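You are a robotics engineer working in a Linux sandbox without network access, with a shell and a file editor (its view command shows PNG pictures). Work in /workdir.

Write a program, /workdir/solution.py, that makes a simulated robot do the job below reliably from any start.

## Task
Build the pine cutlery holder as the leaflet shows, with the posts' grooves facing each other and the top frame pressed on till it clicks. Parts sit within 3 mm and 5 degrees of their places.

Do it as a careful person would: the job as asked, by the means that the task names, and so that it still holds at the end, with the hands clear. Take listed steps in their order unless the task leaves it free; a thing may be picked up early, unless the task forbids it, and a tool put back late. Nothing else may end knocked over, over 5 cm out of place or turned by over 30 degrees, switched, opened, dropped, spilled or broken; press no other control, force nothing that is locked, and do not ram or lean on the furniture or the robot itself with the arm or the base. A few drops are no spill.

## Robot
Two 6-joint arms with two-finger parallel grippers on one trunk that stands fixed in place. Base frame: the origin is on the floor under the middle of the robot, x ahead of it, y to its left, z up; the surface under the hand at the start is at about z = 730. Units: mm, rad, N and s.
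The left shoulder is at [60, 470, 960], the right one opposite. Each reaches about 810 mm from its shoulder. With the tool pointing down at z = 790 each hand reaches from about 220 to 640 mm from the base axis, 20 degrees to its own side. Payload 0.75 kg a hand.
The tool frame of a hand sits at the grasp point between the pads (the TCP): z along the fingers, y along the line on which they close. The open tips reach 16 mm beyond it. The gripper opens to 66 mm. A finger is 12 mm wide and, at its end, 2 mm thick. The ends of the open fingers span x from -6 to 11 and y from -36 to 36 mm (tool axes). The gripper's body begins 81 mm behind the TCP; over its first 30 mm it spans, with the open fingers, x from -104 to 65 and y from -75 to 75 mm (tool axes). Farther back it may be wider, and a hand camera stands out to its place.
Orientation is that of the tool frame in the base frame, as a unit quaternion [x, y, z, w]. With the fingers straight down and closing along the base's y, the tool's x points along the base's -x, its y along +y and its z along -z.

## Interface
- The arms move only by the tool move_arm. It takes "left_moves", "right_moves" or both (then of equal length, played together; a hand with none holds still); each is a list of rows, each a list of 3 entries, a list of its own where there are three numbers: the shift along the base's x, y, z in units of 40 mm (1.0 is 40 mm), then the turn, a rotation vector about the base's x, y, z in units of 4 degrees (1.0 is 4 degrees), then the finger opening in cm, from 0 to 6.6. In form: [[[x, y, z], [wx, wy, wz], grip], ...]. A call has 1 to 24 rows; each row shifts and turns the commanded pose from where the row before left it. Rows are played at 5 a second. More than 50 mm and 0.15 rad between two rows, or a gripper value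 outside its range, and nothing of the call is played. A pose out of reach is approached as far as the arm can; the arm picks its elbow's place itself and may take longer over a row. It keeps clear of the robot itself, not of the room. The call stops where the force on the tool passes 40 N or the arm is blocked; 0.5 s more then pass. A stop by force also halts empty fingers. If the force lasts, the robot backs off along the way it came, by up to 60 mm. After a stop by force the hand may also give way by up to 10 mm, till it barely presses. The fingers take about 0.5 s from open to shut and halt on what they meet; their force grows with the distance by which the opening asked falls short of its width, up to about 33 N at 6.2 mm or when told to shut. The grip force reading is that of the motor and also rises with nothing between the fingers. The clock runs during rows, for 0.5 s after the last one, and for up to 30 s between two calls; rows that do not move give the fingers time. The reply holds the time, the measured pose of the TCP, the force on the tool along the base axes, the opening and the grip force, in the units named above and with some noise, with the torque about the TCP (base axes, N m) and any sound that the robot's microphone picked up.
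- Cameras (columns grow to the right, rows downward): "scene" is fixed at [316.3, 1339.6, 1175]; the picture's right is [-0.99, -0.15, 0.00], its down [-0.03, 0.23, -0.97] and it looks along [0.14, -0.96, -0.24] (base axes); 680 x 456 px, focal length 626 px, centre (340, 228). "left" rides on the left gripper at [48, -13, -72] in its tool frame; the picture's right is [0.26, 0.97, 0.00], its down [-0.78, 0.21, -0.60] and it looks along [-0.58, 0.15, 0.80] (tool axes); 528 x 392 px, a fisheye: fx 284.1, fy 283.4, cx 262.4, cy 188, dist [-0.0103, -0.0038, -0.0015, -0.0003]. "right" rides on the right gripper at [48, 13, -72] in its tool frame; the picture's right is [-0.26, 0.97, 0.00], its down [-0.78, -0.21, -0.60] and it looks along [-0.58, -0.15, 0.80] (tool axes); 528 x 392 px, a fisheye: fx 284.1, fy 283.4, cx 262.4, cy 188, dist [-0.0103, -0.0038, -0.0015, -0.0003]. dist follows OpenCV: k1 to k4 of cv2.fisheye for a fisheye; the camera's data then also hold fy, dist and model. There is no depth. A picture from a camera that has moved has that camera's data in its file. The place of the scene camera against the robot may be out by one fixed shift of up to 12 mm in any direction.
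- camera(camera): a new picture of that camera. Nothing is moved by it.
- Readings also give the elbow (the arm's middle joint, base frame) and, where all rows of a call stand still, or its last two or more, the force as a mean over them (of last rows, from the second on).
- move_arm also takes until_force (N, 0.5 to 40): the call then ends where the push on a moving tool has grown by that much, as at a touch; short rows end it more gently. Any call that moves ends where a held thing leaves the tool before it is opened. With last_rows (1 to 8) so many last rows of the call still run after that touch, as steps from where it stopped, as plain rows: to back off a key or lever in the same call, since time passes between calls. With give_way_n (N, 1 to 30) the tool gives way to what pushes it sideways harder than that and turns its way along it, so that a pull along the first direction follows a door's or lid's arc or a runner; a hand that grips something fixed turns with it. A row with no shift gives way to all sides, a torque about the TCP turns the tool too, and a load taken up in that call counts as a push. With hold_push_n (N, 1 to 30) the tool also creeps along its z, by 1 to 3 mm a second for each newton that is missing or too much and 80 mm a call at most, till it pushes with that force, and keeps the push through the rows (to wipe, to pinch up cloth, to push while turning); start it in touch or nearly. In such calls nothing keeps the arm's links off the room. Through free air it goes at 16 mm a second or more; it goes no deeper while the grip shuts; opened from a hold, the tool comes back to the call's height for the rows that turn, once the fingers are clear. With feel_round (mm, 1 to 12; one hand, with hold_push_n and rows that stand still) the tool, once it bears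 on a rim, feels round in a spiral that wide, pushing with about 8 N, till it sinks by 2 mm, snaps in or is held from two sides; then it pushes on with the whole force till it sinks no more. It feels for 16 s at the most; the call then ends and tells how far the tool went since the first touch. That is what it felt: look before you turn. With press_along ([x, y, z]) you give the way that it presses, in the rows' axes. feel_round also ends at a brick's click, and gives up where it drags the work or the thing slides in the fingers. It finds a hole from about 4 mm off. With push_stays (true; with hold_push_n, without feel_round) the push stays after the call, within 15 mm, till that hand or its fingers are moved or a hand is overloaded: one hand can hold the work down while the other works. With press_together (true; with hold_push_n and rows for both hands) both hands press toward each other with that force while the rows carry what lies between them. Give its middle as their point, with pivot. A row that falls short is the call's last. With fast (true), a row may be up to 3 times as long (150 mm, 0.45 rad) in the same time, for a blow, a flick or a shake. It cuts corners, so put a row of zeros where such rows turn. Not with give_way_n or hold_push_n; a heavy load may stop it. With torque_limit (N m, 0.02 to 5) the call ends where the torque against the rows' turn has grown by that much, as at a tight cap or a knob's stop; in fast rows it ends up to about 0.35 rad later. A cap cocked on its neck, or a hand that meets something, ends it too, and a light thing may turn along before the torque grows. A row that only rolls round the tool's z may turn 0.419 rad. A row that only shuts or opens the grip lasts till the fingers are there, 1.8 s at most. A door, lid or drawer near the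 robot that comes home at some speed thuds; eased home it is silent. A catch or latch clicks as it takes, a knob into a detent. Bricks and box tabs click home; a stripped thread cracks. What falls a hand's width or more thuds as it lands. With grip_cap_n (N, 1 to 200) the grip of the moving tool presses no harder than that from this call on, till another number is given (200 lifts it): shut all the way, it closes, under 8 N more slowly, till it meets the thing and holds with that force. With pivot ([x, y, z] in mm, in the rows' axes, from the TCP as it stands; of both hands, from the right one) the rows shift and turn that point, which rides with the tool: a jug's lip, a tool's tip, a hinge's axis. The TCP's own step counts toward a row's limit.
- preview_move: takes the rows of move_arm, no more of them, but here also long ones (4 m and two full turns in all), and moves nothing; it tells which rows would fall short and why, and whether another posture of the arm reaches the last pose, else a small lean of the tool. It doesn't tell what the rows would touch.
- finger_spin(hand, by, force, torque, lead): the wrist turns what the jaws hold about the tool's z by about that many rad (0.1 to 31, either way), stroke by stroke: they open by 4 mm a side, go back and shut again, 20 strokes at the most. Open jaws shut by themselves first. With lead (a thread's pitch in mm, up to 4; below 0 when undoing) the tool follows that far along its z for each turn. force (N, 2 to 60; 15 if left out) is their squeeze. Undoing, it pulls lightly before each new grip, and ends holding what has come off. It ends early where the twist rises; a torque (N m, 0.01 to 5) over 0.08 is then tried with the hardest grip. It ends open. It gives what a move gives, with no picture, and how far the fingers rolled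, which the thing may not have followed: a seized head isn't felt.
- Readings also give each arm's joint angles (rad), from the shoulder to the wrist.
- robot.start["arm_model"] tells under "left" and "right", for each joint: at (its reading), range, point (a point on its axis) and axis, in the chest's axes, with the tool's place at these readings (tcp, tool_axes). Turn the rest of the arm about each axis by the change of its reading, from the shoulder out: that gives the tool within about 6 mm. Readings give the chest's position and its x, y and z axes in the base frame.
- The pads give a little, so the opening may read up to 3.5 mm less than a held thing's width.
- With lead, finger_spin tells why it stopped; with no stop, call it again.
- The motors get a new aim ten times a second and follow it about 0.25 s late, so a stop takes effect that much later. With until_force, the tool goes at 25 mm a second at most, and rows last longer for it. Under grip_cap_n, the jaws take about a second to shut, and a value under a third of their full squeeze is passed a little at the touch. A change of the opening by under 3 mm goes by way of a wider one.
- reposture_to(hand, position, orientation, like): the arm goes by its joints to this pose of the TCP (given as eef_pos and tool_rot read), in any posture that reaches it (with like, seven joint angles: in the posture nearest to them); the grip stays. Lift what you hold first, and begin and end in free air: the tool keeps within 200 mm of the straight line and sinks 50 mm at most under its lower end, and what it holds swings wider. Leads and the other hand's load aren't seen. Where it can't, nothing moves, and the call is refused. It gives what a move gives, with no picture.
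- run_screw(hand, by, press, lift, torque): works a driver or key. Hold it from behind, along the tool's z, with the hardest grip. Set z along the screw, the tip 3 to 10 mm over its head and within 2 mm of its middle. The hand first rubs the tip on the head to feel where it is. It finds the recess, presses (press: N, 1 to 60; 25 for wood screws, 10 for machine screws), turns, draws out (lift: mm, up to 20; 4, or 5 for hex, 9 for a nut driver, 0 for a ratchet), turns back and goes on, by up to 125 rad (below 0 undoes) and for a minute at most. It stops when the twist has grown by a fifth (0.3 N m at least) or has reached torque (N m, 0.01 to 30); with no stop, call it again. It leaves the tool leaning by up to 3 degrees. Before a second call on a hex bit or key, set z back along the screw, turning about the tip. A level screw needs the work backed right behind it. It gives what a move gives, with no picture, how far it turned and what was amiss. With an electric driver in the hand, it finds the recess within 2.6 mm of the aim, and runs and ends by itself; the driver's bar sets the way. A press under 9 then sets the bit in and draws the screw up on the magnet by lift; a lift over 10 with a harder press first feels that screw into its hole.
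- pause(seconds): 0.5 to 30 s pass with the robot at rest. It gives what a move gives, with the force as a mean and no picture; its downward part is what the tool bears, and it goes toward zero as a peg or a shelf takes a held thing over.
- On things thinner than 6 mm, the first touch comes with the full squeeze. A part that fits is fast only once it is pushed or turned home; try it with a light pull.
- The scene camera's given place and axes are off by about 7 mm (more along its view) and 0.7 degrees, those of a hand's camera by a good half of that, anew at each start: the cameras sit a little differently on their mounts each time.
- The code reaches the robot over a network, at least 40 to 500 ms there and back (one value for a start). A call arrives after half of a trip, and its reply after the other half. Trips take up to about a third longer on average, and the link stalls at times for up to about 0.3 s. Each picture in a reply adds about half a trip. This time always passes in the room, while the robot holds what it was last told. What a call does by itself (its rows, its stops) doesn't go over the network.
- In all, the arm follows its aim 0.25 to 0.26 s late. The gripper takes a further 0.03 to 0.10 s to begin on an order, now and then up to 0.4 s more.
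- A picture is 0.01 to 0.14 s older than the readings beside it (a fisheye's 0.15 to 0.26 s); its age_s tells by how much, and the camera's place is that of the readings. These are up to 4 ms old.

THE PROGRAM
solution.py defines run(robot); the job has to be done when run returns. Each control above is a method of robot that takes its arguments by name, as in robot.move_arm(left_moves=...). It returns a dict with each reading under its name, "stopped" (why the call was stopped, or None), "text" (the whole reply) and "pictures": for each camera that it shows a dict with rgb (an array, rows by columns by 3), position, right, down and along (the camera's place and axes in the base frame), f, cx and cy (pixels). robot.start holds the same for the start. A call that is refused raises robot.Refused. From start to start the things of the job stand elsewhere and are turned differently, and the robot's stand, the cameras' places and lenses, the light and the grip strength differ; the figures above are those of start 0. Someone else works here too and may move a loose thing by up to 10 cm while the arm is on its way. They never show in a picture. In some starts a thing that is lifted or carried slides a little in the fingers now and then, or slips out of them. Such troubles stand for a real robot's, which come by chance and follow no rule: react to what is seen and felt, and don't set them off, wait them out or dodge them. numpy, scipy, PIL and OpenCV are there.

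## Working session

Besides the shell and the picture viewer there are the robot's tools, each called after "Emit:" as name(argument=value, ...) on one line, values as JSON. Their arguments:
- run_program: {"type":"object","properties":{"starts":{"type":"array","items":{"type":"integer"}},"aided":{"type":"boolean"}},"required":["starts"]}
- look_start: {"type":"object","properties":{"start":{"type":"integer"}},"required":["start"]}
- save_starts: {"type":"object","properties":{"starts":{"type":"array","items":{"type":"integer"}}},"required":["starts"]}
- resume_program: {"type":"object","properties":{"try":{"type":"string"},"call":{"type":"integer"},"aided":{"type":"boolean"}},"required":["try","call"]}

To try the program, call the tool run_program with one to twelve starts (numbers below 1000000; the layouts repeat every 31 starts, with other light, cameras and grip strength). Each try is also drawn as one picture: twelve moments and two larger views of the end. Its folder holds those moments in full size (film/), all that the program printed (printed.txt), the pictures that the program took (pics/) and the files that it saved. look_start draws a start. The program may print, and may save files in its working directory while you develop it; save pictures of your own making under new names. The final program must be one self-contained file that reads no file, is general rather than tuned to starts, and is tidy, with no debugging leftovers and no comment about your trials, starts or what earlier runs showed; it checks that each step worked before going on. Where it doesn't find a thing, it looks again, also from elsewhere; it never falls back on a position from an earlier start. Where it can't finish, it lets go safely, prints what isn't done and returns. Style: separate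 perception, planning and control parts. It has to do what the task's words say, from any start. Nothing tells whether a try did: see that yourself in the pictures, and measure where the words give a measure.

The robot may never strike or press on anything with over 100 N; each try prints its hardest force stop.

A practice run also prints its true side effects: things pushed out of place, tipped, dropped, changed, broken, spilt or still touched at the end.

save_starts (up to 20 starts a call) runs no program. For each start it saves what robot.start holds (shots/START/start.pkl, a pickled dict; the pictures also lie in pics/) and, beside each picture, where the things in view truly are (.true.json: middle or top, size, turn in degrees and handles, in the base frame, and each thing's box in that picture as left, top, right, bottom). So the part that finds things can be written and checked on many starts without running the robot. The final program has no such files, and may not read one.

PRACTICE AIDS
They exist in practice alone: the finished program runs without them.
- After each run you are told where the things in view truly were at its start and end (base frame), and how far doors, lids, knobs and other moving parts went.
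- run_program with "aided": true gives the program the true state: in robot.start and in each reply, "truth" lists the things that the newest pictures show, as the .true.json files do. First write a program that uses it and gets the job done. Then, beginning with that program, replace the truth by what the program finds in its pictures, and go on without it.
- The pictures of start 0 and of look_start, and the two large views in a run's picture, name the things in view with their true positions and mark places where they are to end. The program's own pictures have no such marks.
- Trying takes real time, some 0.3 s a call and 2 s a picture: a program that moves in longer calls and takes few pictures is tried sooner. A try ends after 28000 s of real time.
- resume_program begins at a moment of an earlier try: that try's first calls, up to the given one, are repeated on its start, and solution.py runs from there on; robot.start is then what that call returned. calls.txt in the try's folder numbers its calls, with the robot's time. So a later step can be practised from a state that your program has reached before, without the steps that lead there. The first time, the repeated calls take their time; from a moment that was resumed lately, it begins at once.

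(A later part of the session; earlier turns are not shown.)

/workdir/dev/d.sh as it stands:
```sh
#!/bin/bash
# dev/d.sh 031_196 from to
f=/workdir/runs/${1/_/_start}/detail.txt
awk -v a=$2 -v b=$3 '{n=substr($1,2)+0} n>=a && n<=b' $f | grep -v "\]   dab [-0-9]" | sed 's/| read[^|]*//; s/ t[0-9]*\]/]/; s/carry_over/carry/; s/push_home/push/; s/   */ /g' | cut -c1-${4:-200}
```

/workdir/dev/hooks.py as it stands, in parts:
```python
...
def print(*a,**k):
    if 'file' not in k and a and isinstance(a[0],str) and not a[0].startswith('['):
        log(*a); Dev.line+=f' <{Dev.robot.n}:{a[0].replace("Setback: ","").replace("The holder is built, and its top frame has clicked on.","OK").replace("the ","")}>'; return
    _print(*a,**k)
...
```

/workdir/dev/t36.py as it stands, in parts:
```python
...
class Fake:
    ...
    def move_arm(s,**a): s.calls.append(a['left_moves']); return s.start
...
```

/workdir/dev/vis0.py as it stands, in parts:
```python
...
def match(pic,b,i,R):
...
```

```bash
cd /workdir; dev/d.sh 031_204 243 354 180 | grep -v "look pick\|locate"; echo; dev/d.sh 031_212 178 249 180 | grep -v "look pick\|locate"
```

```text
[243] look release ov8 True part 5:110/0.90/0.86 base:40/0.85/0.99 b0 proud -0.0
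[243] fitted wide panel dabs 4 blocked 0 final 0.00 0.00 0.00 0.00 0.00 0.00 part 5:111/0.26/0.69
[243] == wide panel left part 6 lean 0 at [-25. 0. 78.] slot [ 0. -37.] cost 0.5 tip [0. 0. 0.]
[248] shut 4.7 32.9
[252] carry h 124.4 seen -0.11 -2.42 123.97 -0.17 0.48 0.84 | held 0.17 0.24 0.12 0.24 0.02 0.02 | F [ 4. -5. 1.] 0.84 0.87 b5,p0,p10
[254] carry h 98.4 seen 0.31 1.75 98.07 0.60 0.30 -0.25 | held 0.17 0.23 0.13 0.14 0.03 0.01 | F [ 8. -13. 1.] 0.81 0.87 b1,p0,p10
[256] dab h 103.6 seen -2.14 0.77 103.41 0.03 -0.15 -0.16 | held 0.16 0.24 0.16 0.04 0.02 0.00 | F [ 2. -4. 2.] 0.84 0.85 b1,p0,p10
[258] dab h 102.4 seen -0.39 -1.77 102.17 -0.51 -0.19 0.16 | held 0.16 0.22 0.20 0.01 0.04 -0.01 | F [ 0. -1. 4.] 0.87 0.84 b1,p0,p10
[260] lower h 90.4 seen 1.13 1.51 89.29 0.69 -1.11 0.08 | held -0.25 0.42 0.01 -0.79 -0.93 0.18 | F [ 1. -5. 2.] 0.88 0.88 b1,p0,p10
[262] dab h 92.1 seen -0.36 0.42 91.91 -0.47 -0.15 -0.29 | held -0.30 0.44 0.11 -0.78 -0.96 0.19 | F [ 1. -3. 3.] 0.86 0.91 b1,p0,p10
[264] dab h 92.2 seen 0.24 0.52 91.94 -0.24 -0.24 0.02 | held -0.29 0.45 0.07 -0.77 -0.99 0.11 | F [ 0. -2. 2.] 0.84 0.90 b1,p0,p10
[266] dab h 90.4 seen 0.05 0.77 90.32 -0.23 -0.13 0.22 | held -0.26 0.45 0.08 -0.78 -0.92 0.08 | F [ 1. -2. 2.] 0.83 0.89 b1,p0,p10
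[268] dab h 91.7 seen -0.46 0.24 91.59 -0.29 -0.11 0.10 | held -0.26 0.45 0.05 -0.78 -0.92 0.05 | F [ 1. -2. 3.] 0.85 0.89 b1,p0,p10
[270] lower h 85.7 seen -0.22 -1.42 85.57 -0.64 0.09 0.02 | held -0.19 0.62 1.74 -0.71 -0.63 -0.16 | F [ 3. -6. 6.] 0.86 0.91 b1,p0,p10
[272] push dz -8.0 h 85.9 seen 0.69 -4.30 85.61 -1.78 -0.30 0.01 | held -0.27 0.62 1.68 -0.71 -0.91 -0.12 | F [ 3. -8. 13.] 0.86 0.81 b3,p0,p10
[272] Setback: the wide panel stuck on its way down.
[287] == wide panel left part 6 lean 0 at [-25. 0. 78.] slot [ 0. -37.] cost 0.5 tip [0. 0. 0.]
[289] carry h 123.6 seen -0.81 1.10 123.24 0.56 0.35 -0.19 | held -0.21 0.64 1.69 -0.64 -0.54 -0.08 | F [-5. 10. -3.] 0.87 0.89 b5,p0,p10
[291] carry h 101.1 seen 0.74 0.05 100.94 0.03 -0.17 0.01 | held -0.19 0.64 1.67 -0.65 -0.55 -0.08 | F [ 2. -3. -1.] 0.86 0.88 b1,p0,p10
[293] dab h 103.9 seen -1.99 -1.64 103.84 -0.10 -0.08 0.16 | held -0.23 0.65 1.74 -0.65 -0.57 -0.09 | F [ 0. -3. 2.] 0.85 0.84 b1,p0,p10
[295] dab h 100.3 seen -0.57 -0.48 100.21 -0.22 0.07 -0.13 | held -0.21 0.64 1.76 -0.64 -0.53 -0.13 | F [ 1. -3. 3.] 0.84 0.87 b1,p0,p10
[297] lower h 91.7 seen 0.07 0.13 91.43 -0.10 -0.23 0.06 | held -0.37 0.64 1.81 -0.64 -0.82 -0.12 | F [ 0. -1. 2.] 0.87 0.88 b1,p0,p10
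[299] lower h 85.2 seen 0.48 0.22 84.89 -0.18 -0.32 -0.09 | held -0.45 0.66 1.96 -0.64 -0.93 -0.07 | F [ 2. -5. 4.] 0.87 0.88 b1,p0,p10
[301] push dz -8.0 h 84.6 seen 3.81 -0.18 81.59 -0.69 -3.09 -0.72 | held -0.09 0.73 2.31 -0.60 -3.51 -0.23 | F [ 1. -2. 5.] 0.80 0.85 b3,p0,p10
[303] push dz -4.0 h 85.6 seen 5.76 -0.51 80.72 -0.81 -5.08 -0.91 | held 0.22 0.67 1.73 -0.65 -5.40 -0.21 | F [ 0. -3. 6.] 0.87 0.86 b3,p0,p10
[303] Setback: the wide panel stuck on its way down.
[318] == wide panel left part 6 lean 0 at [-25. 0. 78.] slot [ 0. -37.] cost 0.5 tip [0. 0. 0.]
[320] carry h 123.6 seen 0.09 0.83 123.13 0.58 -0.47 0.32 | held 0.21 0.62 1.53 -0.59 -5.71 -0.13 | F [-4. 6. -2.] 0.88 0.87 b5,p0,p10
[322] carry h 100.5 seen -1.04 -1.84 100.33 0.16 -0.15 0.21 | held 0.19 0.62 1.45 -0.62 -5.78 -0.12 | F [ 3. -8. -1.] 0.88 0.85 b1,p0,p10
[324] dab h 104.1 seen -0.23 -0.48 103.97 -0.04 0.13 -0.14 | held 0.22 0.60 1.40 -0.62 -5.72 -0.12 | F [ 2. -4. 2.] 0.89 0.87 b1,p0,p10
[326] lower h 91.0 seen 0.18 0.50 90.91 0.03 -0.14 -0.07 | held 0.15 0.60 1.35 -0.63 -5.98 -0.08 | F [ 2. -4. 2.] 0.89 0.85 b1,p0,p10
[328] dab h 93.2 seen -0.03 -0.67 92.99 -0.28 0.25 0.02 | held 0.21 0.60 1.35 -0.63 -5.76 -0.11 | F [ 0. -3. 2.] 0.90 0.86 b1,p0,p10
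[330] dab h 93.6 seen 0.42 -1.09 93.41 -0.40 0.18 -0.00 | held 0.23 0.60 1.35 -0.63 -5.71 -0.13 | F [ 1. -2. 2.] 0.89 0.85 b1,p0,p10
[332] dab h 91.7 seen 0.46 0.43 91.70 -0.19 0.05 -0.09 | held 0.24 0.59 1.33 -0.63 -5.69 -0.13 | F [ 1. -2. 2.] 0.89 0.85 b1,p0,p10
[334] lower h 85.3 seen 0.67 -0.08 85.23 -0.29 -0.05 -0.20 | held 0.22 0.60 1.46 -0.61 -5.67 -0.15 | F [ 2. -4. 5.] 0.86 0.85 b1,p0,p10
[336] push dz -8.0 h 86.8 seen 5.48 -0.26 82.74 -0.71 -4.20 -1.01 | held 0.75 0.59 0.76 -0.63 -9.78 -0.11 | F [ 1. -4. 6.] 0.91 0.84 b3,p0,p10
[338] push dz -4.0 h 82.4 seen 4.70 -1.28 78.72 -0.90 -3.75 -0.10 | held 0.85 0.73 1.65 -0.49 -9.33 -0.29 | F [ 2. -6. 7.] 0.86 0.86 b3,p0,p10
[340] push dz -10.0 h 68.5 seen 2.49 1.52 64.98 -0.41 -3.62 0.31 | held 0.94 0.74 1.57 -0.34 -9.31 -0.29 | F [ 1. -2. 2.] 0.90 0.87 b3,p0,p10
[342] push dz -16.0 h 53.2 seen 2.28 1.09 49.69 -0.53 -3.66 0.38 | held 0.95 0.76 1.53 -0.40 -9.30 -0.38 | F [ 1. -2. 3.] 0.90 0.87 b3,p0
[344] push dz -20.0 h 32.5 seen 1.83 0.73 29.24 -0.77 -3.42 0.64 | held 1.06 0.54 1.47 -0.00 -9.22 -0.45 | F [ 1. -2. 2.] 0.93 0.87 b3,p0
[346] push dz -20.0 h 12.4 seen 0.55 0.28 9.23 -0.96 -3.23 0.90 | held 1.08 0.46 1.42 0.09 -9.08 -0.43 | F [ 1. -1. 4.] 0.91 0.79 b3,p0
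[348] push dz -15.9 h 3.0 seen 0.10 -0.14 -0.11 -0.89 -3.17 0.93 | held 1.09 0.25 1.90 -0.24 -9.01 -0.51 | F [ 2. -3. 13.] 0.80 0.75 b3,p0,p10
[350] push dz -6.5 h 2.8 seen 0.06 -0.70 -0.74 -1.14 -3.64 1.12 | held 1.83 0.11 2.99 -0.93 -9.49 -0.33 | F [ 0. 1. 15.] 0.70 0.77 b3,b10,p0,p10,p35,p35
[354] look release ov12 True part 6:73/0.89/0.95 base:47/0.88/0.96 b0 proud 0.1
[354] fitted wide panel dabs 4 blocked 0 final 0.00 0.00 0.00 0.00 0.00 0.00 part 6:74/0.88/0.95
[354] == end panel right part 7 lean -5 at [-1. 0. 77.] slot [-62. 0.] cost 0.1 tip [0. 0. 0.]

[178] look release ov5 True part 3:142/0.90/0.81 base:15/0.85/0.95 b0 proud 0.0
[178] fitted corner post dabs 3 blocked 0 final 0.00 0.00 0.00 0.00 0.00 0.00 part 3:142/0.58/0.69
[178] == wide panel left part 5 lean 5 at [34. 0. 78.] slot [ 0. 37.] cost 0.3 tip [0. 0. 0.]
[184] shut 5.2 27.7
[189] carry h 121.9 seen -0.83 -3.22 121.83 -0.66 0.09 0.58 | held 1.86 0.17 -0.11 -0.02 -0.08 0.08 | F [ 5. -5. 1.] 0.74 0.87 b5,p0,p10
[191] carry h 103.7 seen 2.02 1.43 103.35 -0.21 -0.36 -0.03 | held 1.81 0.26 -0.09 -0.21 -0.11 0.10 | F [-2. 2. -1.] 0.74 0.89 b1,p0,p10
[193] dab h 102.6 seen 0.81 2.81 102.07 -0.37 -0.54 0.19 | held 2.26 0.20 -0.95 -0.88 0.34 0.00 | F [-0. 0. 2.] 0.82 0.88 b1,p0,p10
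[195] lower h 92.6 seen -0.35 -0.01 92.60 0.14 0.02 -0.42 | held 2.39 0.19 -1.15 -0.87 0.47 -0.01 | F [-2. 0. 2.] 0.82 0.92 b1,p0,p10
[197] dab h 93.1 seen -2.23 -0.27 92.43 0.13 0.73 -0.37 | held 1.79 0.28 -0.12 -0.74 -0.07 0.04 | F [ 1. -2. 3.] 0.82 0.91 b1,p0,p10
[199] dab h 92.4 seen -0.94 -0.63 92.28 0.21 0.15 0.21 | held 1.81 0.32 -0.13 -0.77 -0.03 0.05 | F [ 1. -2. 4.] 0.80 0.93 b1,p0,p10
[201] dab h 90.5 seen -0.43 0.63 90.44 0.17 0.04 -0.09 | held 1.94 0.29 -0.33 -0.80 0.11 0.03 | F [ 1. -2. 2.] 0.83 0.89 b1,p0,p10
[203] dab h 93.4 seen -1.88 -0.33 93.01 0.12 0.43 -0.36 | held 1.79 0.29 -0.15 -0.76 -0.05 0.04 | F [-0. -2. 4.] 0.79 0.93 b1,p0,p10
[205] dab h 91.5 seen -1.51 -0.90 91.40 0.23 0.07 -0.13 | held 1.76 0.30 -0.08 -0.70 -0.06 0.07 | F [ 1. -1. 3.] 0.82 0.95 b1,p0,p10
[207] dab h 91.1 seen -1.35 -1.03 91.03 0.27 0.06 0.14 | held 1.74 0.31 -0.03 -0.68 -0.07 0.07 | F [ 2. -2. 3.] 0.80 0.92 b1,p0,p10
[209] dab h 92.1 seen -2.42 -0.35 91.87 -0.02 0.26 -0.07 | held 1.74 0.29 -0.02 -0.62 -0.07 0.08 | F [ 0. -1. 2.] 0.80 0.90 b1,p0,p10
[211] lower h 90.1 seen -5.41 -0.42 86.27 -0.10 3.99 -0.01 | held 1.98 0.25 -0.66 -0.73 -3.81 0.05 | F [ 3. -4. 4.] 0.73 0.93 b1,p0,p10
[211] blocked 88.0 mates [90.1 82.4] -> aim [-0.18 0.25 -0.23]
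[213] dab h 91.7 seen -4.50 0.78 90.02 0.17 1.75 -0.44 | held 1.15 0.67 1.52 -0.58 -5.31 0.31 | F [ 0. -3. 2.] 0.86 0.87 b1,p0,p10
[215] dab h 91.4 seen -1.79 0.47 91.25 0.07 0.13 -0.21 | held 1.11 0.71 1.63 -0.55 -5.35 0.34 | F [-1. 1. 2.] 0.82 0.87 b1,p0,p10
[217] lower h 89.9 seen -4.66 -0.31 86.62 0.08 3.43 -0.55 | held 2.02 0.54 0.46 -0.57 -8.70 0.31 | F [ 3. -5. 4.] 0.88 0.88 b1,p0,p10
[217] blocked 88.0 mates [89.9 83.3] -> aim [ 0.15 -0.27 0.18]
[219] dab h 87.7 seen -0.39 0.03 87.49 -0.04 -0.22 0.49 | held 2.16 0.50 0.34 -0.60 -8.74 0.27 | F [ 4. -7. 5.] 0.82 0.82 b1,p0,p10
[221] dab h 95.2 seen 7.98 -0.82 88.75 0.19 -6.71 0.75 | held 0.76 0.57 1.94 -0.42 -1.90 0.39 | F [ 2. -3. 6.] 0.83 0.90 b1,p0,p10
[223] dab h 102.2 seen -0.90 -0.83 102.01 0.03 0.23 0.30 | held 0.75 0.63 1.96 -0.45 -1.82 0.29 | F [-0. -2. 2.] 0.85 0.90 b1,p0,p10
[225] lower h 92.4 seen 0.10 -1.33 92.25 -0.02 0.18 0.45 | held 0.79 0.63 1.91 -0.50 -1.79 0.25 | F [ 1. -1. 2.] 0.86 0.95 b1,p0,p10
[227] dab h 91.8 seen -0.40 -0.19 91.57 0.07 0.27 0.23 | held 0.77 0.62 1.93 -0.52 -1.79 0.26 | F [ 0. -2. 3.] 0.79 0.94 b1,p0,p10
[229] lower h 86.7 seen -2.75 -0.50 86.17 0.28 0.54 0.31 | held 0.17 0.80 2.85 -0.24 -1.63 0.27 | F [ 6. -8. 10.] 0.88 0.91 b1,p0,p10
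[231] lower h 77.8 seen -0.07 -0.59 77.68 0.35 -0.16 -0.38 | held 0.22 0.78 2.80 -0.24 -1.52 0.28 | F [ 2. -4. 1.] 0.81 0.74 b1,p0,p10
[233] push dz -8.0 h 70.1 seen 1.30 -0.70 69.91 0.29 -0.17 -0.49 | held 0.28 0.78 2.71 -0.32 -1.48 0.28 | F [ 2. -3. 1.] 0.81 0.74 b3,p0,p10
[235] push dz -14.0 h 60.4 seen 1.26 -1.04 60.28 -0.06 0.15 0.06 | held 0.27 0.76 2.69 -0.38 -1.47 0.31 | F [ 1. -2. 3.] 0.81 0.81 b3,p0,p10
[237] push dz -20.0 h 41.4 seen -0.24 -1.45 41.00 -0.25 0.45 0.31 | held 0.13 0.70 2.67 -0.54 -1.76 0.46 | F [ 0. -1. 2.] 0.87 0.77 b3,p0,p10
[239] push dz -20.0 h 22.3 seen -0.76 -1.28 21.83 -0.33 0.51 0.32 | held 0.16 0.70 2.79 -0.62 -1.57 0.48 | F [-0. -1. 3.] 0.84 0.73 b3,p0,p10
[241] push dz -20.0 h 3.2 seen -1.96 -0.42 2.45 -0.17 0.76 -0.06 | held 0.16 0.60 2.78 -0.44 -1.71 0.33 | F [ 1. -2. 3.] 0.81 0.81 b3,p0,p10
[243] push dz -6.7 h -0.4 seen -2.68 -0.25 -1.79 -0.19 1.46 -0.32 | held 0.08 0.57 2.62 -0.37 -2.46 0.20 | F [0. 2. 6.] 0.81 0.81 b3,p0,p10
[245] push dz -3.5 h -0.5 seen -3.30 -0.53 -1.87 -0.22 1.45 -0.25 | held 0.09 0.60 2.57 -0.29 -2.41 0.13 | F [ 1. -0. 11.] 0.86 0.87 b3,p0,p10
[249] look release ov8 True part 5:110/0.90/0.84 base:38/0.81/1.00 b0 proud -0.1
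[249] fitted wide panel dabs 14 blocked 2 final 0.00 0.00 0.00 0.00 0.00 0.00 part 5:109/0.90/0.85
[249] == wide panel left part 6 lean 0 at [-25. 0. 78.] slot [ 0. -37.] cost 0.3 tip [0. 0. 0.]
```

```bash
cd /workdir; cat > dev/lows.py <<'EOF'
import re,sys,glob
for f in sorted(sum([glob.glob(f'/workdir/runs/{b}_*/detail.txt') for b in sys.argv[1:]],[])):
    L=open(f).read().split('\n'); name=''; seq=[]; prev=None
    def flush(nxt):
        global seq
        if seq:
            gate={'c':[13],'w':[96,88],'e':[96,88],'d':[87.5,77.5],'t':[8]}[name[0]]
            g=max(x for x in gate if x<prev[1]+1.5) if any(x<prev[1]+1.5 for x in gate) else gate[-1]
            s=' '.join(f'{g-h:.1f}(F{F:.0f})' for _,h,F in seq)
            if len(seq)>1 or 'blocked' in nxt or g-seq[-1][1]<2.8 and g==gate[-1]: print(f.split('/')[3][-3:],seq[0][0],name[0],g,f'from {g-prev[1]:.1f}(F{prev[2]:.0f}):',s,'->',nxt)
        seq=[]
    for i,l in enumerate(L):
        m=re.match(r'\[(\d+) t\d+\] == (corner|wide|end|div|top)',l)
        if m: flush('?'); name=m[2]
        m=re.match(r'\[(\d+) t\d+\]\s+(dab|lower|push_home) .*?h (\S+) seen.*F \[\s*\S+\s+\S+\s+(\S+?)\s*\]',l)
        if m:
            e=int(m[1]),float(m[3]),float(m[4])
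            if m[2]=='lower':
                if seq and name[0] in 'wed' and seq[-1][1]<({'d':87.5}.get(name[0],96)-2.2) and prev[1]>({'d':87.5}.get(name[0],96)): p=seq[-1]; flush('pass'); prev=p
                seq.append(e)
            else:
                flush(('blocked ' if ' blocked' in L[i-2]+L[i-1] else '')+f'{m[2]} h{e[1]} F{e[2]:.0f}'); prev=e
EOF
python dev/lows.py 030 031 | cut -c1-110 | sort -k3,4 -s | awk '{print}' | head -190
```

```text
171 69 c 13 from -3.2(F2): 2.3(F2) -> push_home h4.4 F2
171 196 c 13 from -2.9(F2): 1.5(F4) 1.8(F9) -> blocked dab h16.9 F4
171 206 c 13 from -4.0(F1): 1.1(F6) 1.5(F8) -> blocked dab h16.4 F3
171 214 c 13 from -3.7(F2): 1.5(F5) 1.8(F8) -> blocked dab h17.6 F2
171 222 c 13 from -1.9(F2): 1.5(F7) 3.6(F3) -> push_home h0.8 F3
174 57 c 13 from -5.8(F3): 2.7(F3) -> push_home h2.3 F2
174 84 c 13 from -4.1(F1): 1.3(F3) 4.5(F3) -> push_home h1.5 F3
174 116 c 13 from -4.1(F4): 2.4(F4) -> push_home h3.1 F2
174 151 c 13 from -2.9(F3): 2.3(F2) -> push_home h1.5 F3
188 43 c 13 from -3.9(F2): 1.7(F2) 4.8(F2) -> push_home h-0.0 F4
188 97 c 13 from -5.0(F2): -0.2(F9) -> blocked dab h18.6 F2
188 105 c 13 from -4.3(F2): 0.8(F5) 5.5(F3) -> push_home h0.9 F5
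188 172 c 13 from -4.5(F2): 2.5(F2) -> push_home h2.3 F3
189 40 c 13 from -3.7(F2): 2.5(F3) -> push_home h2.9 F2
189 91 c 13 from -2.9(F2): 2.2(F2) 4.9(F2) -> push_home h1.9 F3
189 152 c 13 from -4.0(F2): 1.7(F4) 2.1(F6) -> blocked dab h16.0 F2
189 162 c 13 from -4.5(F2): 1.1(F4) 1.4(F8) -> blocked dab h15.9 F3
195 45 c 13 from -3.6(F2): 1.9(F3) 4.9(F2) -> push_home h0.3 F2
195 127 c 13 from -3.6(F3): 2.1(F2) 4.7(F2) -> push_home h-0.3 F3
195 166 c 13 from -3.3(F2): 1.3(F4) 2.2(F6) -> blocked dab h16.5 F3
195 178 c 13 from -2.8(F2): 0.9(F4) 1.3(F6) -> blocked dab h16.4 F2
195 186 c 13 from -4.1(F3): 0.7(F4) 1.1(F8) -> blocked dab h18.1 F3
195 194 c 13 from -2.8(F2): 2.6(F2) -> push_home h3.0 F3
196 42 c 13 from -4.2(F3): 2.4(F2) -> push_home h1.8 F2
196 103 c 13 from -7.5(F2): 2.7(F2) -> push_home h2.3 F2
196 139 c 13 from -3.6(F2): 1.2(F4) 1.7(F6) -> blocked dab h14.2 F2
196 149 c 13 from -3.8(F2): 0.8(F6) 0.8(F8) -> blocked dab h16.9 F2
196 155 c 13 from -3.9(F2): 0.7(F7) 0.7(F11) -> blocked dab h16.0 F3
196 163 c 13 from -4.1(F3): 0.5(F5) -> blocked dab h16.6 F2
196 173 c 13 from -3.6(F2): 0.6(F5) -> blocked dab h17.1 F2
196 181 c 13 from -2.9(F3): 0.5(F6) -> blocked dab h16.8 F4
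196 207 c 13 from -4.9(F3): -4.7(F4) -> blocked dab h23.2 F3
196 217 c 13 from -3.9(F3): 0.3(F7) -> blocked dab h17.6 F4
196 237 c 13 from -6.2(F4): -5.4(F4) -> blocked dab h22.1 F2
196 281 c 13 from -4.8(F2): 0.6(F5) -> blocked dab h15.2 F1
196 287 c 13 from -3.4(F2): 0.4(F5) -> blocked dab h17.3 F2
196 293 c 13 from -3.7(F2): 0.5(F9) -> blocked dab h16.7 F4
196 297 c 13 from -3.7(F4): 0.4(F8) -> blocked dab h16.7 F2
196 311 c 13 from -5.1(F4): 0.5(F8) -> blocked dab h14.9 F2
196 321 c 13 from -2.1(F2): 0.5(F6) -> blocked dab h16.7 F2
196 343 c 13 from -5.1(F5): -4.4(F5) -> blocked dab h22.0 F3
196 353 c 13 from -3.0(F2): 0.5(F8) -> blocked dab h16.7 F3
196 373 c 13 from -6.5(F5): -5.7(F5) -> blocked dab h23.0 F4
196 381 c 13 from -3.9(F4): -1.1(F5) -> blocked dab h17.4 F4
196 385 c 13 from -4.4(F4): -0.2(F4) -> blocked dab h17.4 F3
196 416 c 13 from -5.6(F5): -5.4(F12) -> blocked dab h18.1 F5
196 422 c 13 from -4.6(F6): -4.4(F11) -> blocked dab h15.5 F7
197 52 c 13 from -3.7(F2): 2.2(F3) 4.3(F3) -> push_home h1.2 F3
197 82 c 13 from -3.4(F2): 0.2(F6) -> blocked dab h18.0 F2
197 88 c 13 from -3.3(F2): 0.9(F5) 4.4(F3) -> push_home h0.5 F1
197 163 c 13 from -4.2(F2): 2.0(F3) 7.8(F2) -> push_home h0.4 F5
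198 76 c 13 from -4.4(F2): 2.3(F2) -> push_home h2.5 F2
198 103 c 13 from -6.5(F2): 1.7(F3) 5.4(F3) -> push_home h0.7 F3
198 135 c 13 from -3.8(F2): 0.9(F6) 5.7(F3) -> push_home h0.6 F4
201 55 c 13 from -3.5(F3): 1.1(F6) 1.7(F8) -> blocked dab h16.7 F2
201 63 c 13 from -3.5(F3): 2.2(F2) -> push_home h1.0 F2
201 94 c 13 from -3.3(F1): 1.8(F4) 4.4(F1) -> push_home h0.4 F3
201 122 c 13 from -5.7(F2): 2.7(F3) -> push_home h2.6 F2
201 163 c 13 from -5.5(F2): 1.7(F3) 4.9(F2) -> push_home h1.2 F3
204 56 c 13 from -2.5(F2): 1.8(F2) 3.5(F3) -> push_home h1.9 F2
204 92 c 13 from -3.3(F2): 1.7(F4) 2.1(F6) -> blocked dab h15.7 F3
204 100 c 13 from -2.9(F2): 1.2(F4) 1.8(F6) -> blocked dab h17.7 F3
204 108 c 13 from -2.8(F2): 1.7(F4) 2.1(F7) -> blocked dab h16.3 F2
204 118 c 13 from -3.2(F2): 0.3(F6) -> blocked dab h17.8 F3
204 124 c 13 from -3.0(F2): 1.7(F3) 4.8(F2) -> push_home h0.5 F3
204 157 c 13 from -2.6(F1): 1.8(F3) 2.3(F5) -> push_home h1.1 F3
204 191 c 13 from -3.5(F3): 1.8(F3) 4.4(F3) -> push_home h1.8 F3
206 46 c 13 from -2.8(F3): 2.4(F2) -> push_home h2.4 F3
206 148 c 13 from -3.7(F3): 0.7(F3) 4.2(F3) -> push_home h0.8 F3
208 42 c 13 from -3.0(F2): 1.2(F3) 4.5(F2) -> push_home h1.4 F3
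208 106 c 13 from -4.7(F2): 2.3(F2) -> push_home h2.3 F3
208 138 c 13 from -3.9(F1): 2.5(F3) -> push_home h2.2 F3
208 177 c 13 from -4.5(F2): 0.1(F5) -> blocked dab h17.1 F3
208 181 c 13 from -4.1(F3): 0.5(F4) -> blocked dab h16.5 F2
208 189 c 13 from -4.3(F2): 1.0(F4) 1.5(F8) -> blocked dab h15.0 F2
208 203 c 13 from -4.5(F2): 0.5(F5) -> blocked dab h15.5 F2
208 207 c 13 from -2.5(F2): -0.1(F6) -> blocked dab h17.9 F2
208 219 c 13 from -3.8(F3): -0.1(F6) -> blocked dab h15.7 F1
208 223 c 13 from -2.7(F1): 0.1(F7) -> blocked dab h17.5 F2
208 231 c 13 from -3.6(F2): 0.7(F6) 1.0(F7) -> blocked dab h16.4 F2
208 241 c 13 from -4.5(F2): -0.2(F7) -> blocked dab h15.8 F1
208 253 c 13 from -3.8(F2): -0.1(F6) -> blocked dab h16.3 F2
208 261 c 13 from -3.6(F2): -0.2(F6) -> blocked dab h15.2 F1
208 269 c 13 from -3.8(F2): 2.5(F2) -> push_home h2.6 F2
211 233 c 13 from -6.6(F2): 2.6(F3) -> push_home h3.0 F2
211 281 c 13 from -2.4(F2): 1.6(F2) 4.5(F2) -> push_home h1.0 F3
211 312 c 13 from -4.6(F3): 2.7(F2) -> push_home h1.8 F3
211 339 c 13 from -4.0(F2): 2.0(F3) 6.4(F1) -> push_home h1.0 F2
212 50 c 13 from -5.0(F2): 1.3(F6) 5.3(F3) -> push_home h0.1 F5
212 88 c 13 from -4.3(F2): 0.8(F5) 1.1(F8) -> blocked dab h17.4 F2
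212 98 c 13 from -3.8(F2): 1.4(F4) 5.9(F2) -> push_home h0.3 F4
212 132 c 13 from -3.4(F3): 0.7(F6) 6.1(F1) -> push_home h1.5 F2
174 455 d 77.5 from -4.6(F3): 2.3(F3) -> push_home h65.8 F2
188 371 d 77.5 from -4.0(F3): 2.2(F1) 5.4(F3) -> push_home h64.4 F3
201 371 d 77.5 from -4.6(F3): 1.9(F3) 5.0(F2) -> push_home h64.7 F3
211 562 d 77.5 from -3.9(F3): 1.7(F2) 5.0(F1) -> push_home h63.8 F2
212 423 d 87.5 from -5.9(F3): 1.8(F6) 1.6(F9) -> blocked dab h91.9 F3
174 381 e 88 from -4.5(F2): -0.6(F2) -> blocked dab h89.7 F2
195 300 e 88 from -5.1(F2): 1.4(F3) 4.1(F3) -> push_home h75.1 F2
197 376 e 88 from -4.6(F2): -1.7(F6) -> blocked dab h93.0 F3
197 384 e 88 from -3.4(F2): -2.7(F6) -> blocked dab h91.8 F3
197 396 e 88 from -4.3(F3): 2.8(F3) -> push_home h77.4 F2
198 262 e 88 from -3.2(F2): 2.5(F3) -> push_home h77.4 F2
201 332 e 88 from -4.2(F2): 2.7(F2) -> push_home h77.3 F3
204 376 e 88 from -4.7(F3): 2.4(F2) -> push_home h78.2 F1
206 271 e 88 from -3.4(F2): 2.4(F3) -> push_home h76.9 F2
208 425 e 88 from -4.2(F2): 2.5(F3) -> push_home h76.4 F2
211 525 e 88 from -4.5(F2): 2.8(F1) -> push_home h78.1 F3
212 388 e 88 from -2.2(F2): 1.6(F4) 6.5(F3) -> push_home h74.1 F2
212 378 e 96 from -5.4(F2): 1.0(F2) 4.5(F2) -> dab h95.2 F3
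171 533 t 8 from -5.3(F2): 2.3(F3) -> push_home h0.7 F8
188 432 t 8 from -7.5(F2): 2.4(F2) -> push_home h0.8 F10
195 415 t 8 from -6.3(F2): 2.1(F2) 5.8(F2) -> push_home h0.9 F9
211 600 t 8 from -3.4(F2): 2.4(F2) -> push_home h0.7 F8
171 259 w 88 from -4.7(F2): 2.6(F1) -> push_home h76.8 F3
171 302 w 88 from -2.9(F2): -2.8(F6) -> blocked dab h92.2 F2
171 310 w 88 from -2.3(F1): -2.1(F6) -> blocked dab h92.5 F2
171 320 w 88 from -3.4(F2): -2.1(F4) -> blocked dab h91.6 F2
171 324 w 88 from -3.6(F2): -3.9(F7) -> blocked dab h91.9 F2
171 330 w 88 from -2.6(F3): -4.1(F7) -> blocked dab h91.8 F3
171 334 w 88 from -3.8(F3): -2.7(F7) -> blocked dab h91.2 F3
171 338 w 88 from -3.2(F3): -2.9(F7) -> blocked dab h91.8 F3
171 344 w 88 from -2.4(F2): -2.5(F7) -> blocked dab h91.5 F3
171 350 w 88 from -3.0(F4): -3.6(F6) -> blocked dab h92.8 F2
171 360 w 88 from -3.9(F2): -4.3(F5) -> blocked dab h91.2 F4
171 366 w 88 from -3.1(F2): -2.7(F6) -> blocked dab h91.3 F3
171 378 w 88 from -2.2(F1): 2.4(F2) -> push_home h77.3 F2
174 188 w 88 from -4.4(F2): 1.6(F2) 5.0(F2) -> push_home h75.0 F3
188 205 w 88 from -2.8(F2): 0.0(F3) -> blocked dab h92.1 F2
188 254 w 88 from -1.7(F2): 0.4(F4) -> blocked dab h92.4 F2
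189 197 w 88 from -4.3(F2): 2.8(F3) -> push_home h76.4 F2
195 260 w 88 from -4.0(F2): 2.8(F3) -> push_home h77.5 F2
197 200 w 88 from -3.4(F3): 1.8(F2) 4.0(F2) -> push_home h74.5 F1
198 201 w 88 from -3.9(F3): 2.5(F2) -> push_home h77.7 F2
204 225 w 88 from -2.9(F3): 2.6(F2) -> push_home h77.5 F3
204 270 w 88 from -3.7(F3): 2.3(F6) -> push_home h85.9 F13
204 299 w 88 from -3.7(F2): 2.8(F4) -> push_home h84.6 F5
204 334 w 88 from -3.7(F2): 2.7(F5) -> push_home h86.8 F6
206 226 w 88 from -4.5(F2): 2.4(F3) -> push_home h77.2 F3
208 304 w 88 from -3.6(F2): 2.0(F3) 4.0(F2) -> push_home h75.4 F3
208 363 w 88 from -5.2(F3): 0.4(F3) -> blocked dab h90.5 F2
208 367 w 88 from -2.5(F2): -0.2(F2) -> blocked dab h94.5 F2
211 384 w 88 from -2.0(F2): 2.3(F2) -> push_home h77.6 F2
212 211 w 88 from -4.1(F2): -2.1(F4) -> blocked dab h91.7 F2
212 217 w 88 from -3.4(F2): -1.9(F4) -> blocked dab h87.7 F5
212 229 w 88 from -3.8(F3): 1.3(F10) 10.2(F1) -> push_home h70.1 F1
211 370 w 96 from -4.2(F3): 0.9(F1) 2.9(F3) -> dab h95.8 F3
```

```bash
cd /workdir; cat > dev/wig.py <<'EOF'
import sys
mode=sys.argv[1]
open('/workdir/solution.py','w').write('MODE=%r\n'%mode+'''
import numpy as np
def run(robot):
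    S=robot.start; side=min(('left','right'),key=lambda s:S[s+'_eef_pos'][2]); p0=np.array(S[side+'_eef_pos']); out=[f"F{S[side+'_contact_force'][2]:.0f}"]
    def go(rows):
        o=robot.move_arm(**{side+'_moves':[[[v/40 for v in r[:3]],[0,0,r[3]/4 if len(r)>3 else 0],0] for r in rows]})
        out.append(f"{np.round(np.array(o[side+'_eef_pos'])-p0,1)} F{o[side+'_contact_force'][2]:.0f}")
    for m in MODE:
        if m=='d': go([(0,0,-1.3)]*2)
        if m=='y': go([(0,0,0,2),(0,0,0,2),(0,0,0,-4),(0,0,0,-4),(0,0,0,2),(0,0,0,2)])
        if m in 'cC':
            R=2.5 if m=='c' else 4
            a=np.arange(1,17)*np.pi/4; r=R*np.minimum(1,np.minimum(np.arange(1,17)/3,np.arange(15,-1,-1)/5)); P=np.r_[[[0,0]],np.c_[r*np.cos(a),r*np.sin(a)]]
            go([(*d,0) for d in np.diff(P,axis=0).tolist()])
    print(MODE,' | '.join(out))
''')
EOF
python dev/wig.py ddd; sed -n '91,95p' runs/031_start204/calls.txt
```

```text
91 174.2 s move_arm
92 174.4 s camera
93 175.9 s move_arm
94 176.2 s camera
95 180.3 s move_arm
```

Emit:
resume_program(try="031_start204", call=93)

```text
start 204: the program ran to its end; ended at 179 s after 3 calls; force stops 0; side effects: ch post1 is still touched; picture: runs/034_start204/film.png
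truly, at the start (base frame, mm): pine base middle [413.0, 41.0, 740.0], turned 25.0 degrees; corner post middle [276.0, 391.0, 793.0], turned 3.0 degrees; corner post middle [279.0, 325.0, 793.0], turned -87.0 degrees; corner post middle [282.0, 259.0, 793.0], turned -177.0 degrees; corner post middle [285.0, 194.0, 793.0], turned 3.0 degrees; wide panel middle [363.0, 295.0, 782.0], turned 93.0 degrees; wide panel middle [448.0, 299.0, 782.0], turned 93.0 degrees; narrow panel middle [273.0, -176.0, 782.0], turned -87.0 degrees; narrow panel middle [358.0, -172.0, 782.0], turned -87.0 degrees; narrow panel middle [443.0, -168.0, 782.0], turned -87.0 degrees; top frame middle [310.0, -302.0, 752.0], turned -22.0 degrees; panel board middle [361.0, -247.0, 743.0], turned -87.0 degrees; post board middle [365.0, 295.0, 743.0], turned -87.0 degrees; cup middle [614.0, -117.0, 767.0], turned -86.0 degrees; saucer middle [613.0, -100.0, 741.0], turned -90.0 degrees; silver sachet middle [587.0, 48.0, 733.0]
truly, at the end (base frame, mm): pine base middle [337.0, 8.0, 740.0], turned 13.0 degrees; corner post middle [276.0, 391.0, 793.0], turned 3.0 degrees; corner post middle [389.0, 59.0, 792.0], turned -167.0 degrees; corner post middle [282.0, 259.0, 793.0], turned -177.0 degrees; corner post middle [285.0, -42.0, 791.0], turned 14.0 degrees; wide panel middle [363.0, 295.0, 782.0], turned 93.0 degrees; wide panel middle [448.0, 299.0, 782.0], turned 93.0 degrees; narrow panel middle [273.0, -176.0, 782.0], turned -87.0 degrees; narrow panel middle [358.0, -172.0, 782.0], turned -87.0 degrees; narrow panel middle [443.0, -168.0, 782.0], turned -87.0 degrees; top frame middle [310.0, -302.0, 752.0], turned -22.0 degrees; silver sachet middle [587.0, 48.0, 733.0]; post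 board middle [365.0, 295.0, 743.0], turned -87.0 degrees; cup middle [614.0, -117.0, 767.0], turned -86.0 degrees; saucer middle [613.0, -100.0, 741.0], turned -90.0 degrees; panel board middle [361.0, -247.0, 743.0], turned -87.0 degrees
ddd F7 | [-0.1 -0.1 -5.4] F2 | [-0.1 -0.1 -7.8] F2 | [ -0.1   0.  -10.2] F3
```

```bash
cd /workdir; python dev/wig.py dydcd
```

```text
(no output)
```

Emit:
resume_program(try="031_start189", call=163)

```text
start 189: the program ran to its end; ended at 307 s after 5 calls; force stops 0; side effects: ch post1 is still touched; picture: runs/035_start189/film.png
truly, at the start (base frame, mm): pine base middle [457.0, 28.0, 740.0], turned -89.0 degrees; corner post middle [316.0, 400.0, 793.0], turned 4.0 degrees; corner post middle [321.0, 334.0, 793.0], turned -86.0 degrees; corner post middle [325.0, 269.0, 793.0], turned -176.0 degrees; corner post middle [330.0, 203.0, 793.0], turned 4.0 degrees; wide panel middle [405.0, 306.0, 782.0], turned 94.0 degrees; wide panel middle [490.0, 312.0, 782.0], turned 94.0 degrees; narrow panel middle [281.0, -144.0, 782.0], turned -98.0 degrees; narrow panel middle [365.0, -156.0, 782.0], turned -98.0 degrees; narrow panel middle [450.0, -167.0, 782.0], turned -98.0 degrees; top frame middle [446.0, -329.0, 752.0], turned 109.0 degrees; panel board middle [355.0, -230.0, 743.0], turned -98.0 degrees; post board middle [408.0, 306.0, 743.0], turned -86.0 degrees; cup middle [614.0, -117.0, 767.0], turned -86.0 degrees; saucer middle [613.0, -100.0, 741.0], turned -90.0 degrees; silver sachet middle [587.0, 48.0, 733.0]
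truly, at the end (base frame, mm): pine base middle [279.0, 41.0, 740.0], turned -87.0 degrees; corner post middle [238.0, 101.0, 791.0], turned -86.0 degrees; corner post middle [313.0, 105.0, 792.0], turned -177.0 degrees; corner post middle [319.0, -19.0, 791.0], turned 93.0 degrees; corner post middle [245.0, -23.0, 791.0], turned 3.0 degrees; wide panel middle [405.0, 306.0, 782.0], turned 94.0 degrees; wide panel middle [490.0, 312.0, 782.0], turned 94.0 degrees; narrow panel middle [281.0, -144.0, 782.0], turned -98.0 degrees; narrow panel middle [365.0, -156.0, 782.0], turned -98.0 degrees; narrow panel middle [450.0, -167.0, 782.0], turned -98.0 degrees; top frame middle [446.0, -329.0, 752.0], turned 109.0 degrees; post board middle [408.0, 306.0, 743.0], turned -86.0 degrees; silver sachet middle [587.0, 48.0, 733.0]; panel board middle [355.0, -230.0, 743.0], turned -98.0 degrees; cup middle [614.0, -117.0, 767.0], turned -86.0 degrees; saucer middle [613.0, -100.0, 741.0], turned -90.0 degrees
truly, parts that move: kettle lid turns from 0 (shut) to 82 (open) degrees: -0 at the start, -0 to -0 on the way, -0 at the end
dydcd F7 | [ 0.2 -0.3 -5.9] F3 | [-0.6  0.4 -7.7] F2 | [-0.4  0.4 -9.1] F3 | [ -0.9   1.2 -11.9] F0 | [ -0.9   1.2 -12. ] F2
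```

Emit:
resume_program(try="031_start208", call=190)

```text
start 208: the program ran to its end; ended at 330 s after 5 calls; force stops 0; side effects: ch post3 is still touched; picture: runs/036_start208/film.png
truly, at the start (base frame, mm): pine base middle [347.0, -68.0, 740.0], turned 23.0 degrees; corner post middle [254.0, 280.0, 793.0], turned 5.0 degrees; corner post middle [261.0, 215.0, 793.0], turned -85.0 degrees; corner post middle [267.0, 149.0, 793.0], turned -175.0 degrees; corner post middle [273.0, 83.0, 793.0], turned 5.0 degrees; wide panel middle [346.0, 188.0, 782.0], turned 95.0 degrees; wide panel middle [431.0, 196.0, 782.0], turned 95.0 degrees; narrow panel middle [274.0, -282.0, 782.0], turned -89.0 degrees; narrow panel middle [359.0, -280.0, 782.0], turned -89.0 degrees; narrow panel middle [444.0, -277.0, 782.0], turned -89.0 degrees; top frame middle [360.0, -491.0, 752.0], turned -156.0 degrees; post board middle [348.0, 189.0, 743.0], turned -85.0 degrees; panel board middle [361.0, -355.0, 743.0], turned -89.0 degrees; silver sachet middle [587.0, -52.0, 733.0]; cup middle [614.0, -217.0, 767.0], turned -86.0 degrees; cutlery holder leaflet middle [740.0, 154.0, 863.0], turned -88.0 degrees
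truly, at the end (base frame, mm): pine base middle [286.0, -35.0, 740.0], turned -2.0 degrees; corner post middle [226.0, 4.0, 792.0], turned -92.0 degrees; corner post middle [223.0, -70.0, 791.0], turned -1.0 degrees; corner post middle [350.0, 0.0, 791.0], turned 177.0 degrees; corner post middle [348.0, -73.0, 792.0], turned 88.0 degrees; wide panel middle [346.0, 188.0, 782.0], turned 95.0 degrees; wide panel middle [431.0, 196.0, 782.0], turned 95.0 degrees; narrow panel middle [274.0, -282.0, 782.0], turned -89.0 degrees; narrow panel middle [359.0, -280.0, 782.0], turned -89.0 degrees; narrow panel middle [444.0, -277.0, 782.0], turned -89.0 degrees; top frame middle [360.0, -491.0, 752.0], turned -156.0 degrees; silver sachet middle [587.0, -52.0, 733.0]; post board middle [348.0, 188.0, 743.0], turned -85.0 degrees; panel board middle [361.0, -355.0, 743.0], turned -89.0 degrees; cup middle [614.0, -217.0, 767.0], turned -86.0 degrees; saucer middle [613.0, -200.0, 741.0], turned -90.0 degrees
dydcd F7 | [-0.1 -0.1 -0.3] F9 | [-1.9 -1.7 -9.7] F-0 | [ -1.8  -1.4 -10.2] F1 | [ -1.7  -1.3 -11. ] F4 | [ -1.7  -1.3 -11. ] F6
```

Emit:
resume_program(try="031_start212", call=89)

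```text
start 212: the program ran to its end; ended at 204 s after 5 calls; force stops 0; side effects: ch post0 is still touched; picture: runs/037_start212/film.png
truly, at the start (base frame, mm): pine base middle [455.0, 8.0, 740.0], turned 93.0 degrees; corner post middle [263.0, 366.0, 793.0], turned 14.0 degrees; corner post middle [279.0, 302.0, 793.0], turned -76.0 degrees; corner post middle [296.0, 238.0, 793.0], turned -166.0 degrees; corner post middle [312.0, 174.0, 793.0], turned 14.0 degrees; wide panel middle [368.0, 289.0, 782.0], turned 104.0 degrees; wide panel middle [450.0, 310.0, 782.0], turned 104.0 degrees; narrow panel middle [270.0, -165.0, 782.0], turned -90.0 degrees; narrow panel middle [355.0, -165.0, 782.0], turned -90.0 degrees; narrow panel middle [440.0, -165.0, 782.0], turned -90.0 degrees; top frame middle [309.0, -283.0, 752.0], turned 161.0 degrees; panel board middle [355.0, -240.0, 743.0], turned -90.0 degrees; post board middle [370.0, 290.0, 743.0], turned -76.0 degrees; cup middle [614.0, -117.0, 767.0], turned -86.0 degrees; saucer middle [613.0, -100.0, 741.0], turned -90.0 degrees; silver sachet middle [606.0, 30.0, 743.0]
truly, at the end (base frame, mm): pine base middle [376.0, 4.0, 740.0], turned 96.0 degrees; corner post middle [333.0, 61.0, 792.0], turned -84.0 degrees; corner post middle [406.0, 69.0, 791.0], turned -174.0 degrees; corner post middle [296.0, 238.0, 793.0], turned -166.0 degrees; corner post middle [312.0, 174.0, 793.0], turned 14.0 degrees; wide panel middle [368.0, 289.0, 782.0], turned 104.0 degrees; wide panel middle [450.0, 310.0, 782.0], turned 104.0 degrees; narrow panel middle [270.0, -165.0, 782.0], turned -90.0 degrees; narrow panel middle [355.0, -165.0, 782.0], turned -90.0 degrees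; narrow panel middle [440.0, -165.0, 782.0], turned -90.0 degrees; top frame middle [309.0, -283.0, 752.0], turned 161.0 degrees; post board middle [370.0, 290.0, 743.0], turned -76.0 degrees; silver sachet middle [605.0, 33.0, 742.0]; panel board middle [355.0, -240.0, 743.0], turned -90.0 degrees; cup middle [614.0, -117.0, 767.0], turned -86.0 degrees; saucer middle [613.0, -100.0, 741.0], turned -90.0 degrees
dydcd F8 | [ 0.2 -0.5 -0.3] F11 | [-0.2  0.3 -6.4] F2 | [-0.1  0.1 -8.3] F3 | [ -0.9   1.5 -11.7] F0 | [ -0.8   1.5 -11.7] F3
```

```bash
cd /workdir; python dev/wig.py ydycC; dev/d.sh 031_208 172 184 150
```

```text
[173] dab h 14.8 seen 0.14 1.11 14.82 0.12 0.11 0.12 | held -1.94 -0.17 -1.23 -0.19 -0.45 0.23 | F [-3. -2. 1.] 0.77 0.80 b1,p0,p10
[175] dab h 17.5 seen 0.15 -0.74 17.54 0.07 0.01 -0.06 | held -1.94 -0.18 -1.24 -0.15 -0.52 0.24 | F [-0. -0. 2.] 0.79 0.84 b1,p0,p10
[177] lower h 12.9 seen 1.39 -0.93 12.86 -0.32 -0.27 -0.08 | held -1.88 -0.16 -1.23 -0.11 -0.35 0.23 | F [-0. -0. 5.] 0.75 0.84 b1,p0,p10
[177] blocked 13.0 mates [12.9] -> aim [0.04 0.15 0.35]
[179] dab h 17.1 seen 0.23 -0.15 17.09 -0.03 -0.06 0.05 | held -1.91 -0.15 -1.25 -0.06 -0.42 0.25 | F [1. 0. 3.] 0.77 0.82 b1,p0,p10
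[181] lower h 12.5 seen 1.23 -0.53 12.52 0.05 -0.20 -0.05 | held -1.94 -0.16 -1.24 -0.03 -0.51 0.26 | F [0. 0. 4.] 0.73 0.83 b1,p0,p10
[181] blocked 13.0 mates [12.5] -> aim [-0.19 0.41 -1.04]
[183] dab h 16.5 seen 0.63 -0.13 16.49 -0.28 -0.06 -0.96 | held -1.91 -0.15 -1.25 -0.00 -0.35 0.29 | F [-0. -1. 2.] 0.80 0.84 b1,p0,p10
```

Emit:
resume_program(try="031_start208", call=176)

```text
start 208: the program ran to its end; ended at 311 s after 5 calls; force stops 0; side effects: ch post3 is still touched; picture: runs/038_start208/film.png
truly, at the start (base frame, mm): pine base middle [347.0, -68.0, 740.0], turned 23.0 degrees; corner post middle [254.0, 280.0, 793.0], turned 5.0 degrees; corner post middle [261.0, 215.0, 793.0], turned -85.0 degrees; corner post middle [267.0, 149.0, 793.0], turned -175.0 degrees; corner post middle [273.0, 83.0, 793.0], turned 5.0 degrees; wide panel middle [346.0, 188.0, 782.0], turned 95.0 degrees; wide panel middle [431.0, 196.0, 782.0], turned 95.0 degrees; narrow panel middle [274.0, -282.0, 782.0], turned -89.0 degrees; narrow panel middle [359.0, -280.0, 782.0], turned -89.0 degrees; narrow panel middle [444.0, -277.0, 782.0], turned -89.0 degrees; top frame middle [360.0, -491.0, 752.0], turned -156.0 degrees; post board middle [348.0, 189.0, 743.0], turned -85.0 degrees; panel board middle [361.0, -355.0, 743.0], turned -89.0 degrees; silver sachet middle [587.0, -52.0, 733.0]; cup middle [614.0, -217.0, 767.0], turned -86.0 degrees; cutlery holder leaflet middle [740.0, 154.0, 863.0], turned -88.0 degrees
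truly, at the end (base frame, mm): pine base middle [286.0, -34.0, 740.0], turned -2.0 degrees; corner post middle [225.0, 5.0, 791.0], turned -92.0 degrees; corner post middle [223.0, -69.0, 791.0], turned -2.0 degrees; corner post middle [349.0, 1.0, 791.0], turned 179.0 degrees; corner post middle [348.0, -72.0, 792.0], turned 89.0 degrees; wide panel middle [346.0, 188.0, 782.0], turned 95.0 degrees; wide panel middle [431.0, 196.0, 782.0], turned 95.0 degrees; narrow panel middle [274.0, -282.0, 782.0], turned -89.0 degrees; narrow panel middle [359.0, -280.0, 782.0], turned -89.0 degrees; narrow panel middle [444.0, -277.0, 782.0], turned -89.0 degrees; top frame middle [360.0, -491.0, 752.0], turned -156.0 degrees; silver sachet middle [587.0, -52.0, 733.0]; post board middle [348.0, 188.0, 743.0], turned -85.0 degrees; panel board middle [361.0, -355.0, 743.0], turned -89.0 degrees; cup middle [614.0, -217.0, 767.0], turned -86.0 degrees; saucer middle [613.0, -200.0, 741.0], turned -90.0 degrees
ydycC F5 | [-2.  -1.2 -6.1] F0 | [-2.1 -1.3 -6.1] F1 | [-2.3 -1.3 -9.7] F-1 | [ -2.   -0.9 -10. ] F0 | [ -3.   -1.3 -12.4] F-2
```

Emit:
resume_program(try="031_start204", call=117)

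```text
start 204: the program ran to its end; ended at 229 s after 5 calls; force stops 0; side effects: ch post1 is still touched; picture: runs/039_start204/film.png
truly, at the start (base frame, mm): pine base middle [413.0, 41.0, 740.0], turned 25.0 degrees; corner post middle [276.0, 391.0, 793.0], turned 3.0 degrees; corner post middle [279.0, 325.0, 793.0], turned -87.0 degrees; corner post middle [282.0, 259.0, 793.0], turned -177.0 degrees; corner post middle [285.0, 194.0, 793.0], turned 3.0 degrees; wide panel middle [363.0, 295.0, 782.0], turned 93.0 degrees; wide panel middle [448.0, 299.0, 782.0], turned 93.0 degrees; narrow panel middle [273.0, -176.0, 782.0], turned -87.0 degrees; narrow panel middle [358.0, -172.0, 782.0], turned -87.0 degrees; narrow panel middle [443.0, -168.0, 782.0], turned -87.0 degrees; top frame middle [310.0, -302.0, 752.0], turned -22.0 degrees; panel board middle [361.0, -247.0, 743.0], turned -87.0 degrees; post board middle [365.0, 295.0, 743.0], turned -87.0 degrees; cup middle [614.0, -117.0, 767.0], turned -86.0 degrees; saucer middle [613.0, -100.0, 741.0], turned -90.0 degrees; silver sachet middle [587.0, 48.0, 733.0]
truly, at the end (base frame, mm): pine base middle [331.0, 26.0, 740.0], turned 16.0 degrees; corner post middle [276.0, 391.0, 793.0], turned 3.0 degrees; corner post middle [382.0, 76.0, 804.0], turned -167.0 degrees; corner post middle [282.0, 259.0, 793.0], turned -177.0 degrees; corner post middle [282.0, -27.0, 792.0], turned 16.0 degrees; wide panel middle [363.0, 295.0, 782.0], turned 93.0 degrees; wide panel middle [448.0, 299.0, 782.0], turned 93.0 degrees; narrow panel middle [273.0, -176.0, 782.0], turned -87.0 degrees; narrow panel middle [358.0, -172.0, 782.0], turned -87.0 degrees; narrow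 panel middle [443.0, -168.0, 782.0], turned -87.0 degrees; top frame middle [310.0, -302.0, 752.0], turned -22.0 degrees; silver sachet middle [587.0, 48.0, 733.0]; post board middle [365.0, 295.0, 743.0], turned -87.0 degrees; cup middle [614.0, -117.0, 767.0], turned -86.0 degrees; saucer middle [613.0, -100.0, 741.0], turned -90.0 degrees; panel board middle [361.0, -247.0, 743.0], turned -87.0 degrees
ydycC F6 | [0.5 0.1 0. ] F8 | [ 0.6  0.  -0.3] F10 | [ 0.6 -0.2 -0.2] F6 | [ 0.6  0.  -0.2] F7 | [ 0.7 -0.1 -0.3] F7
```

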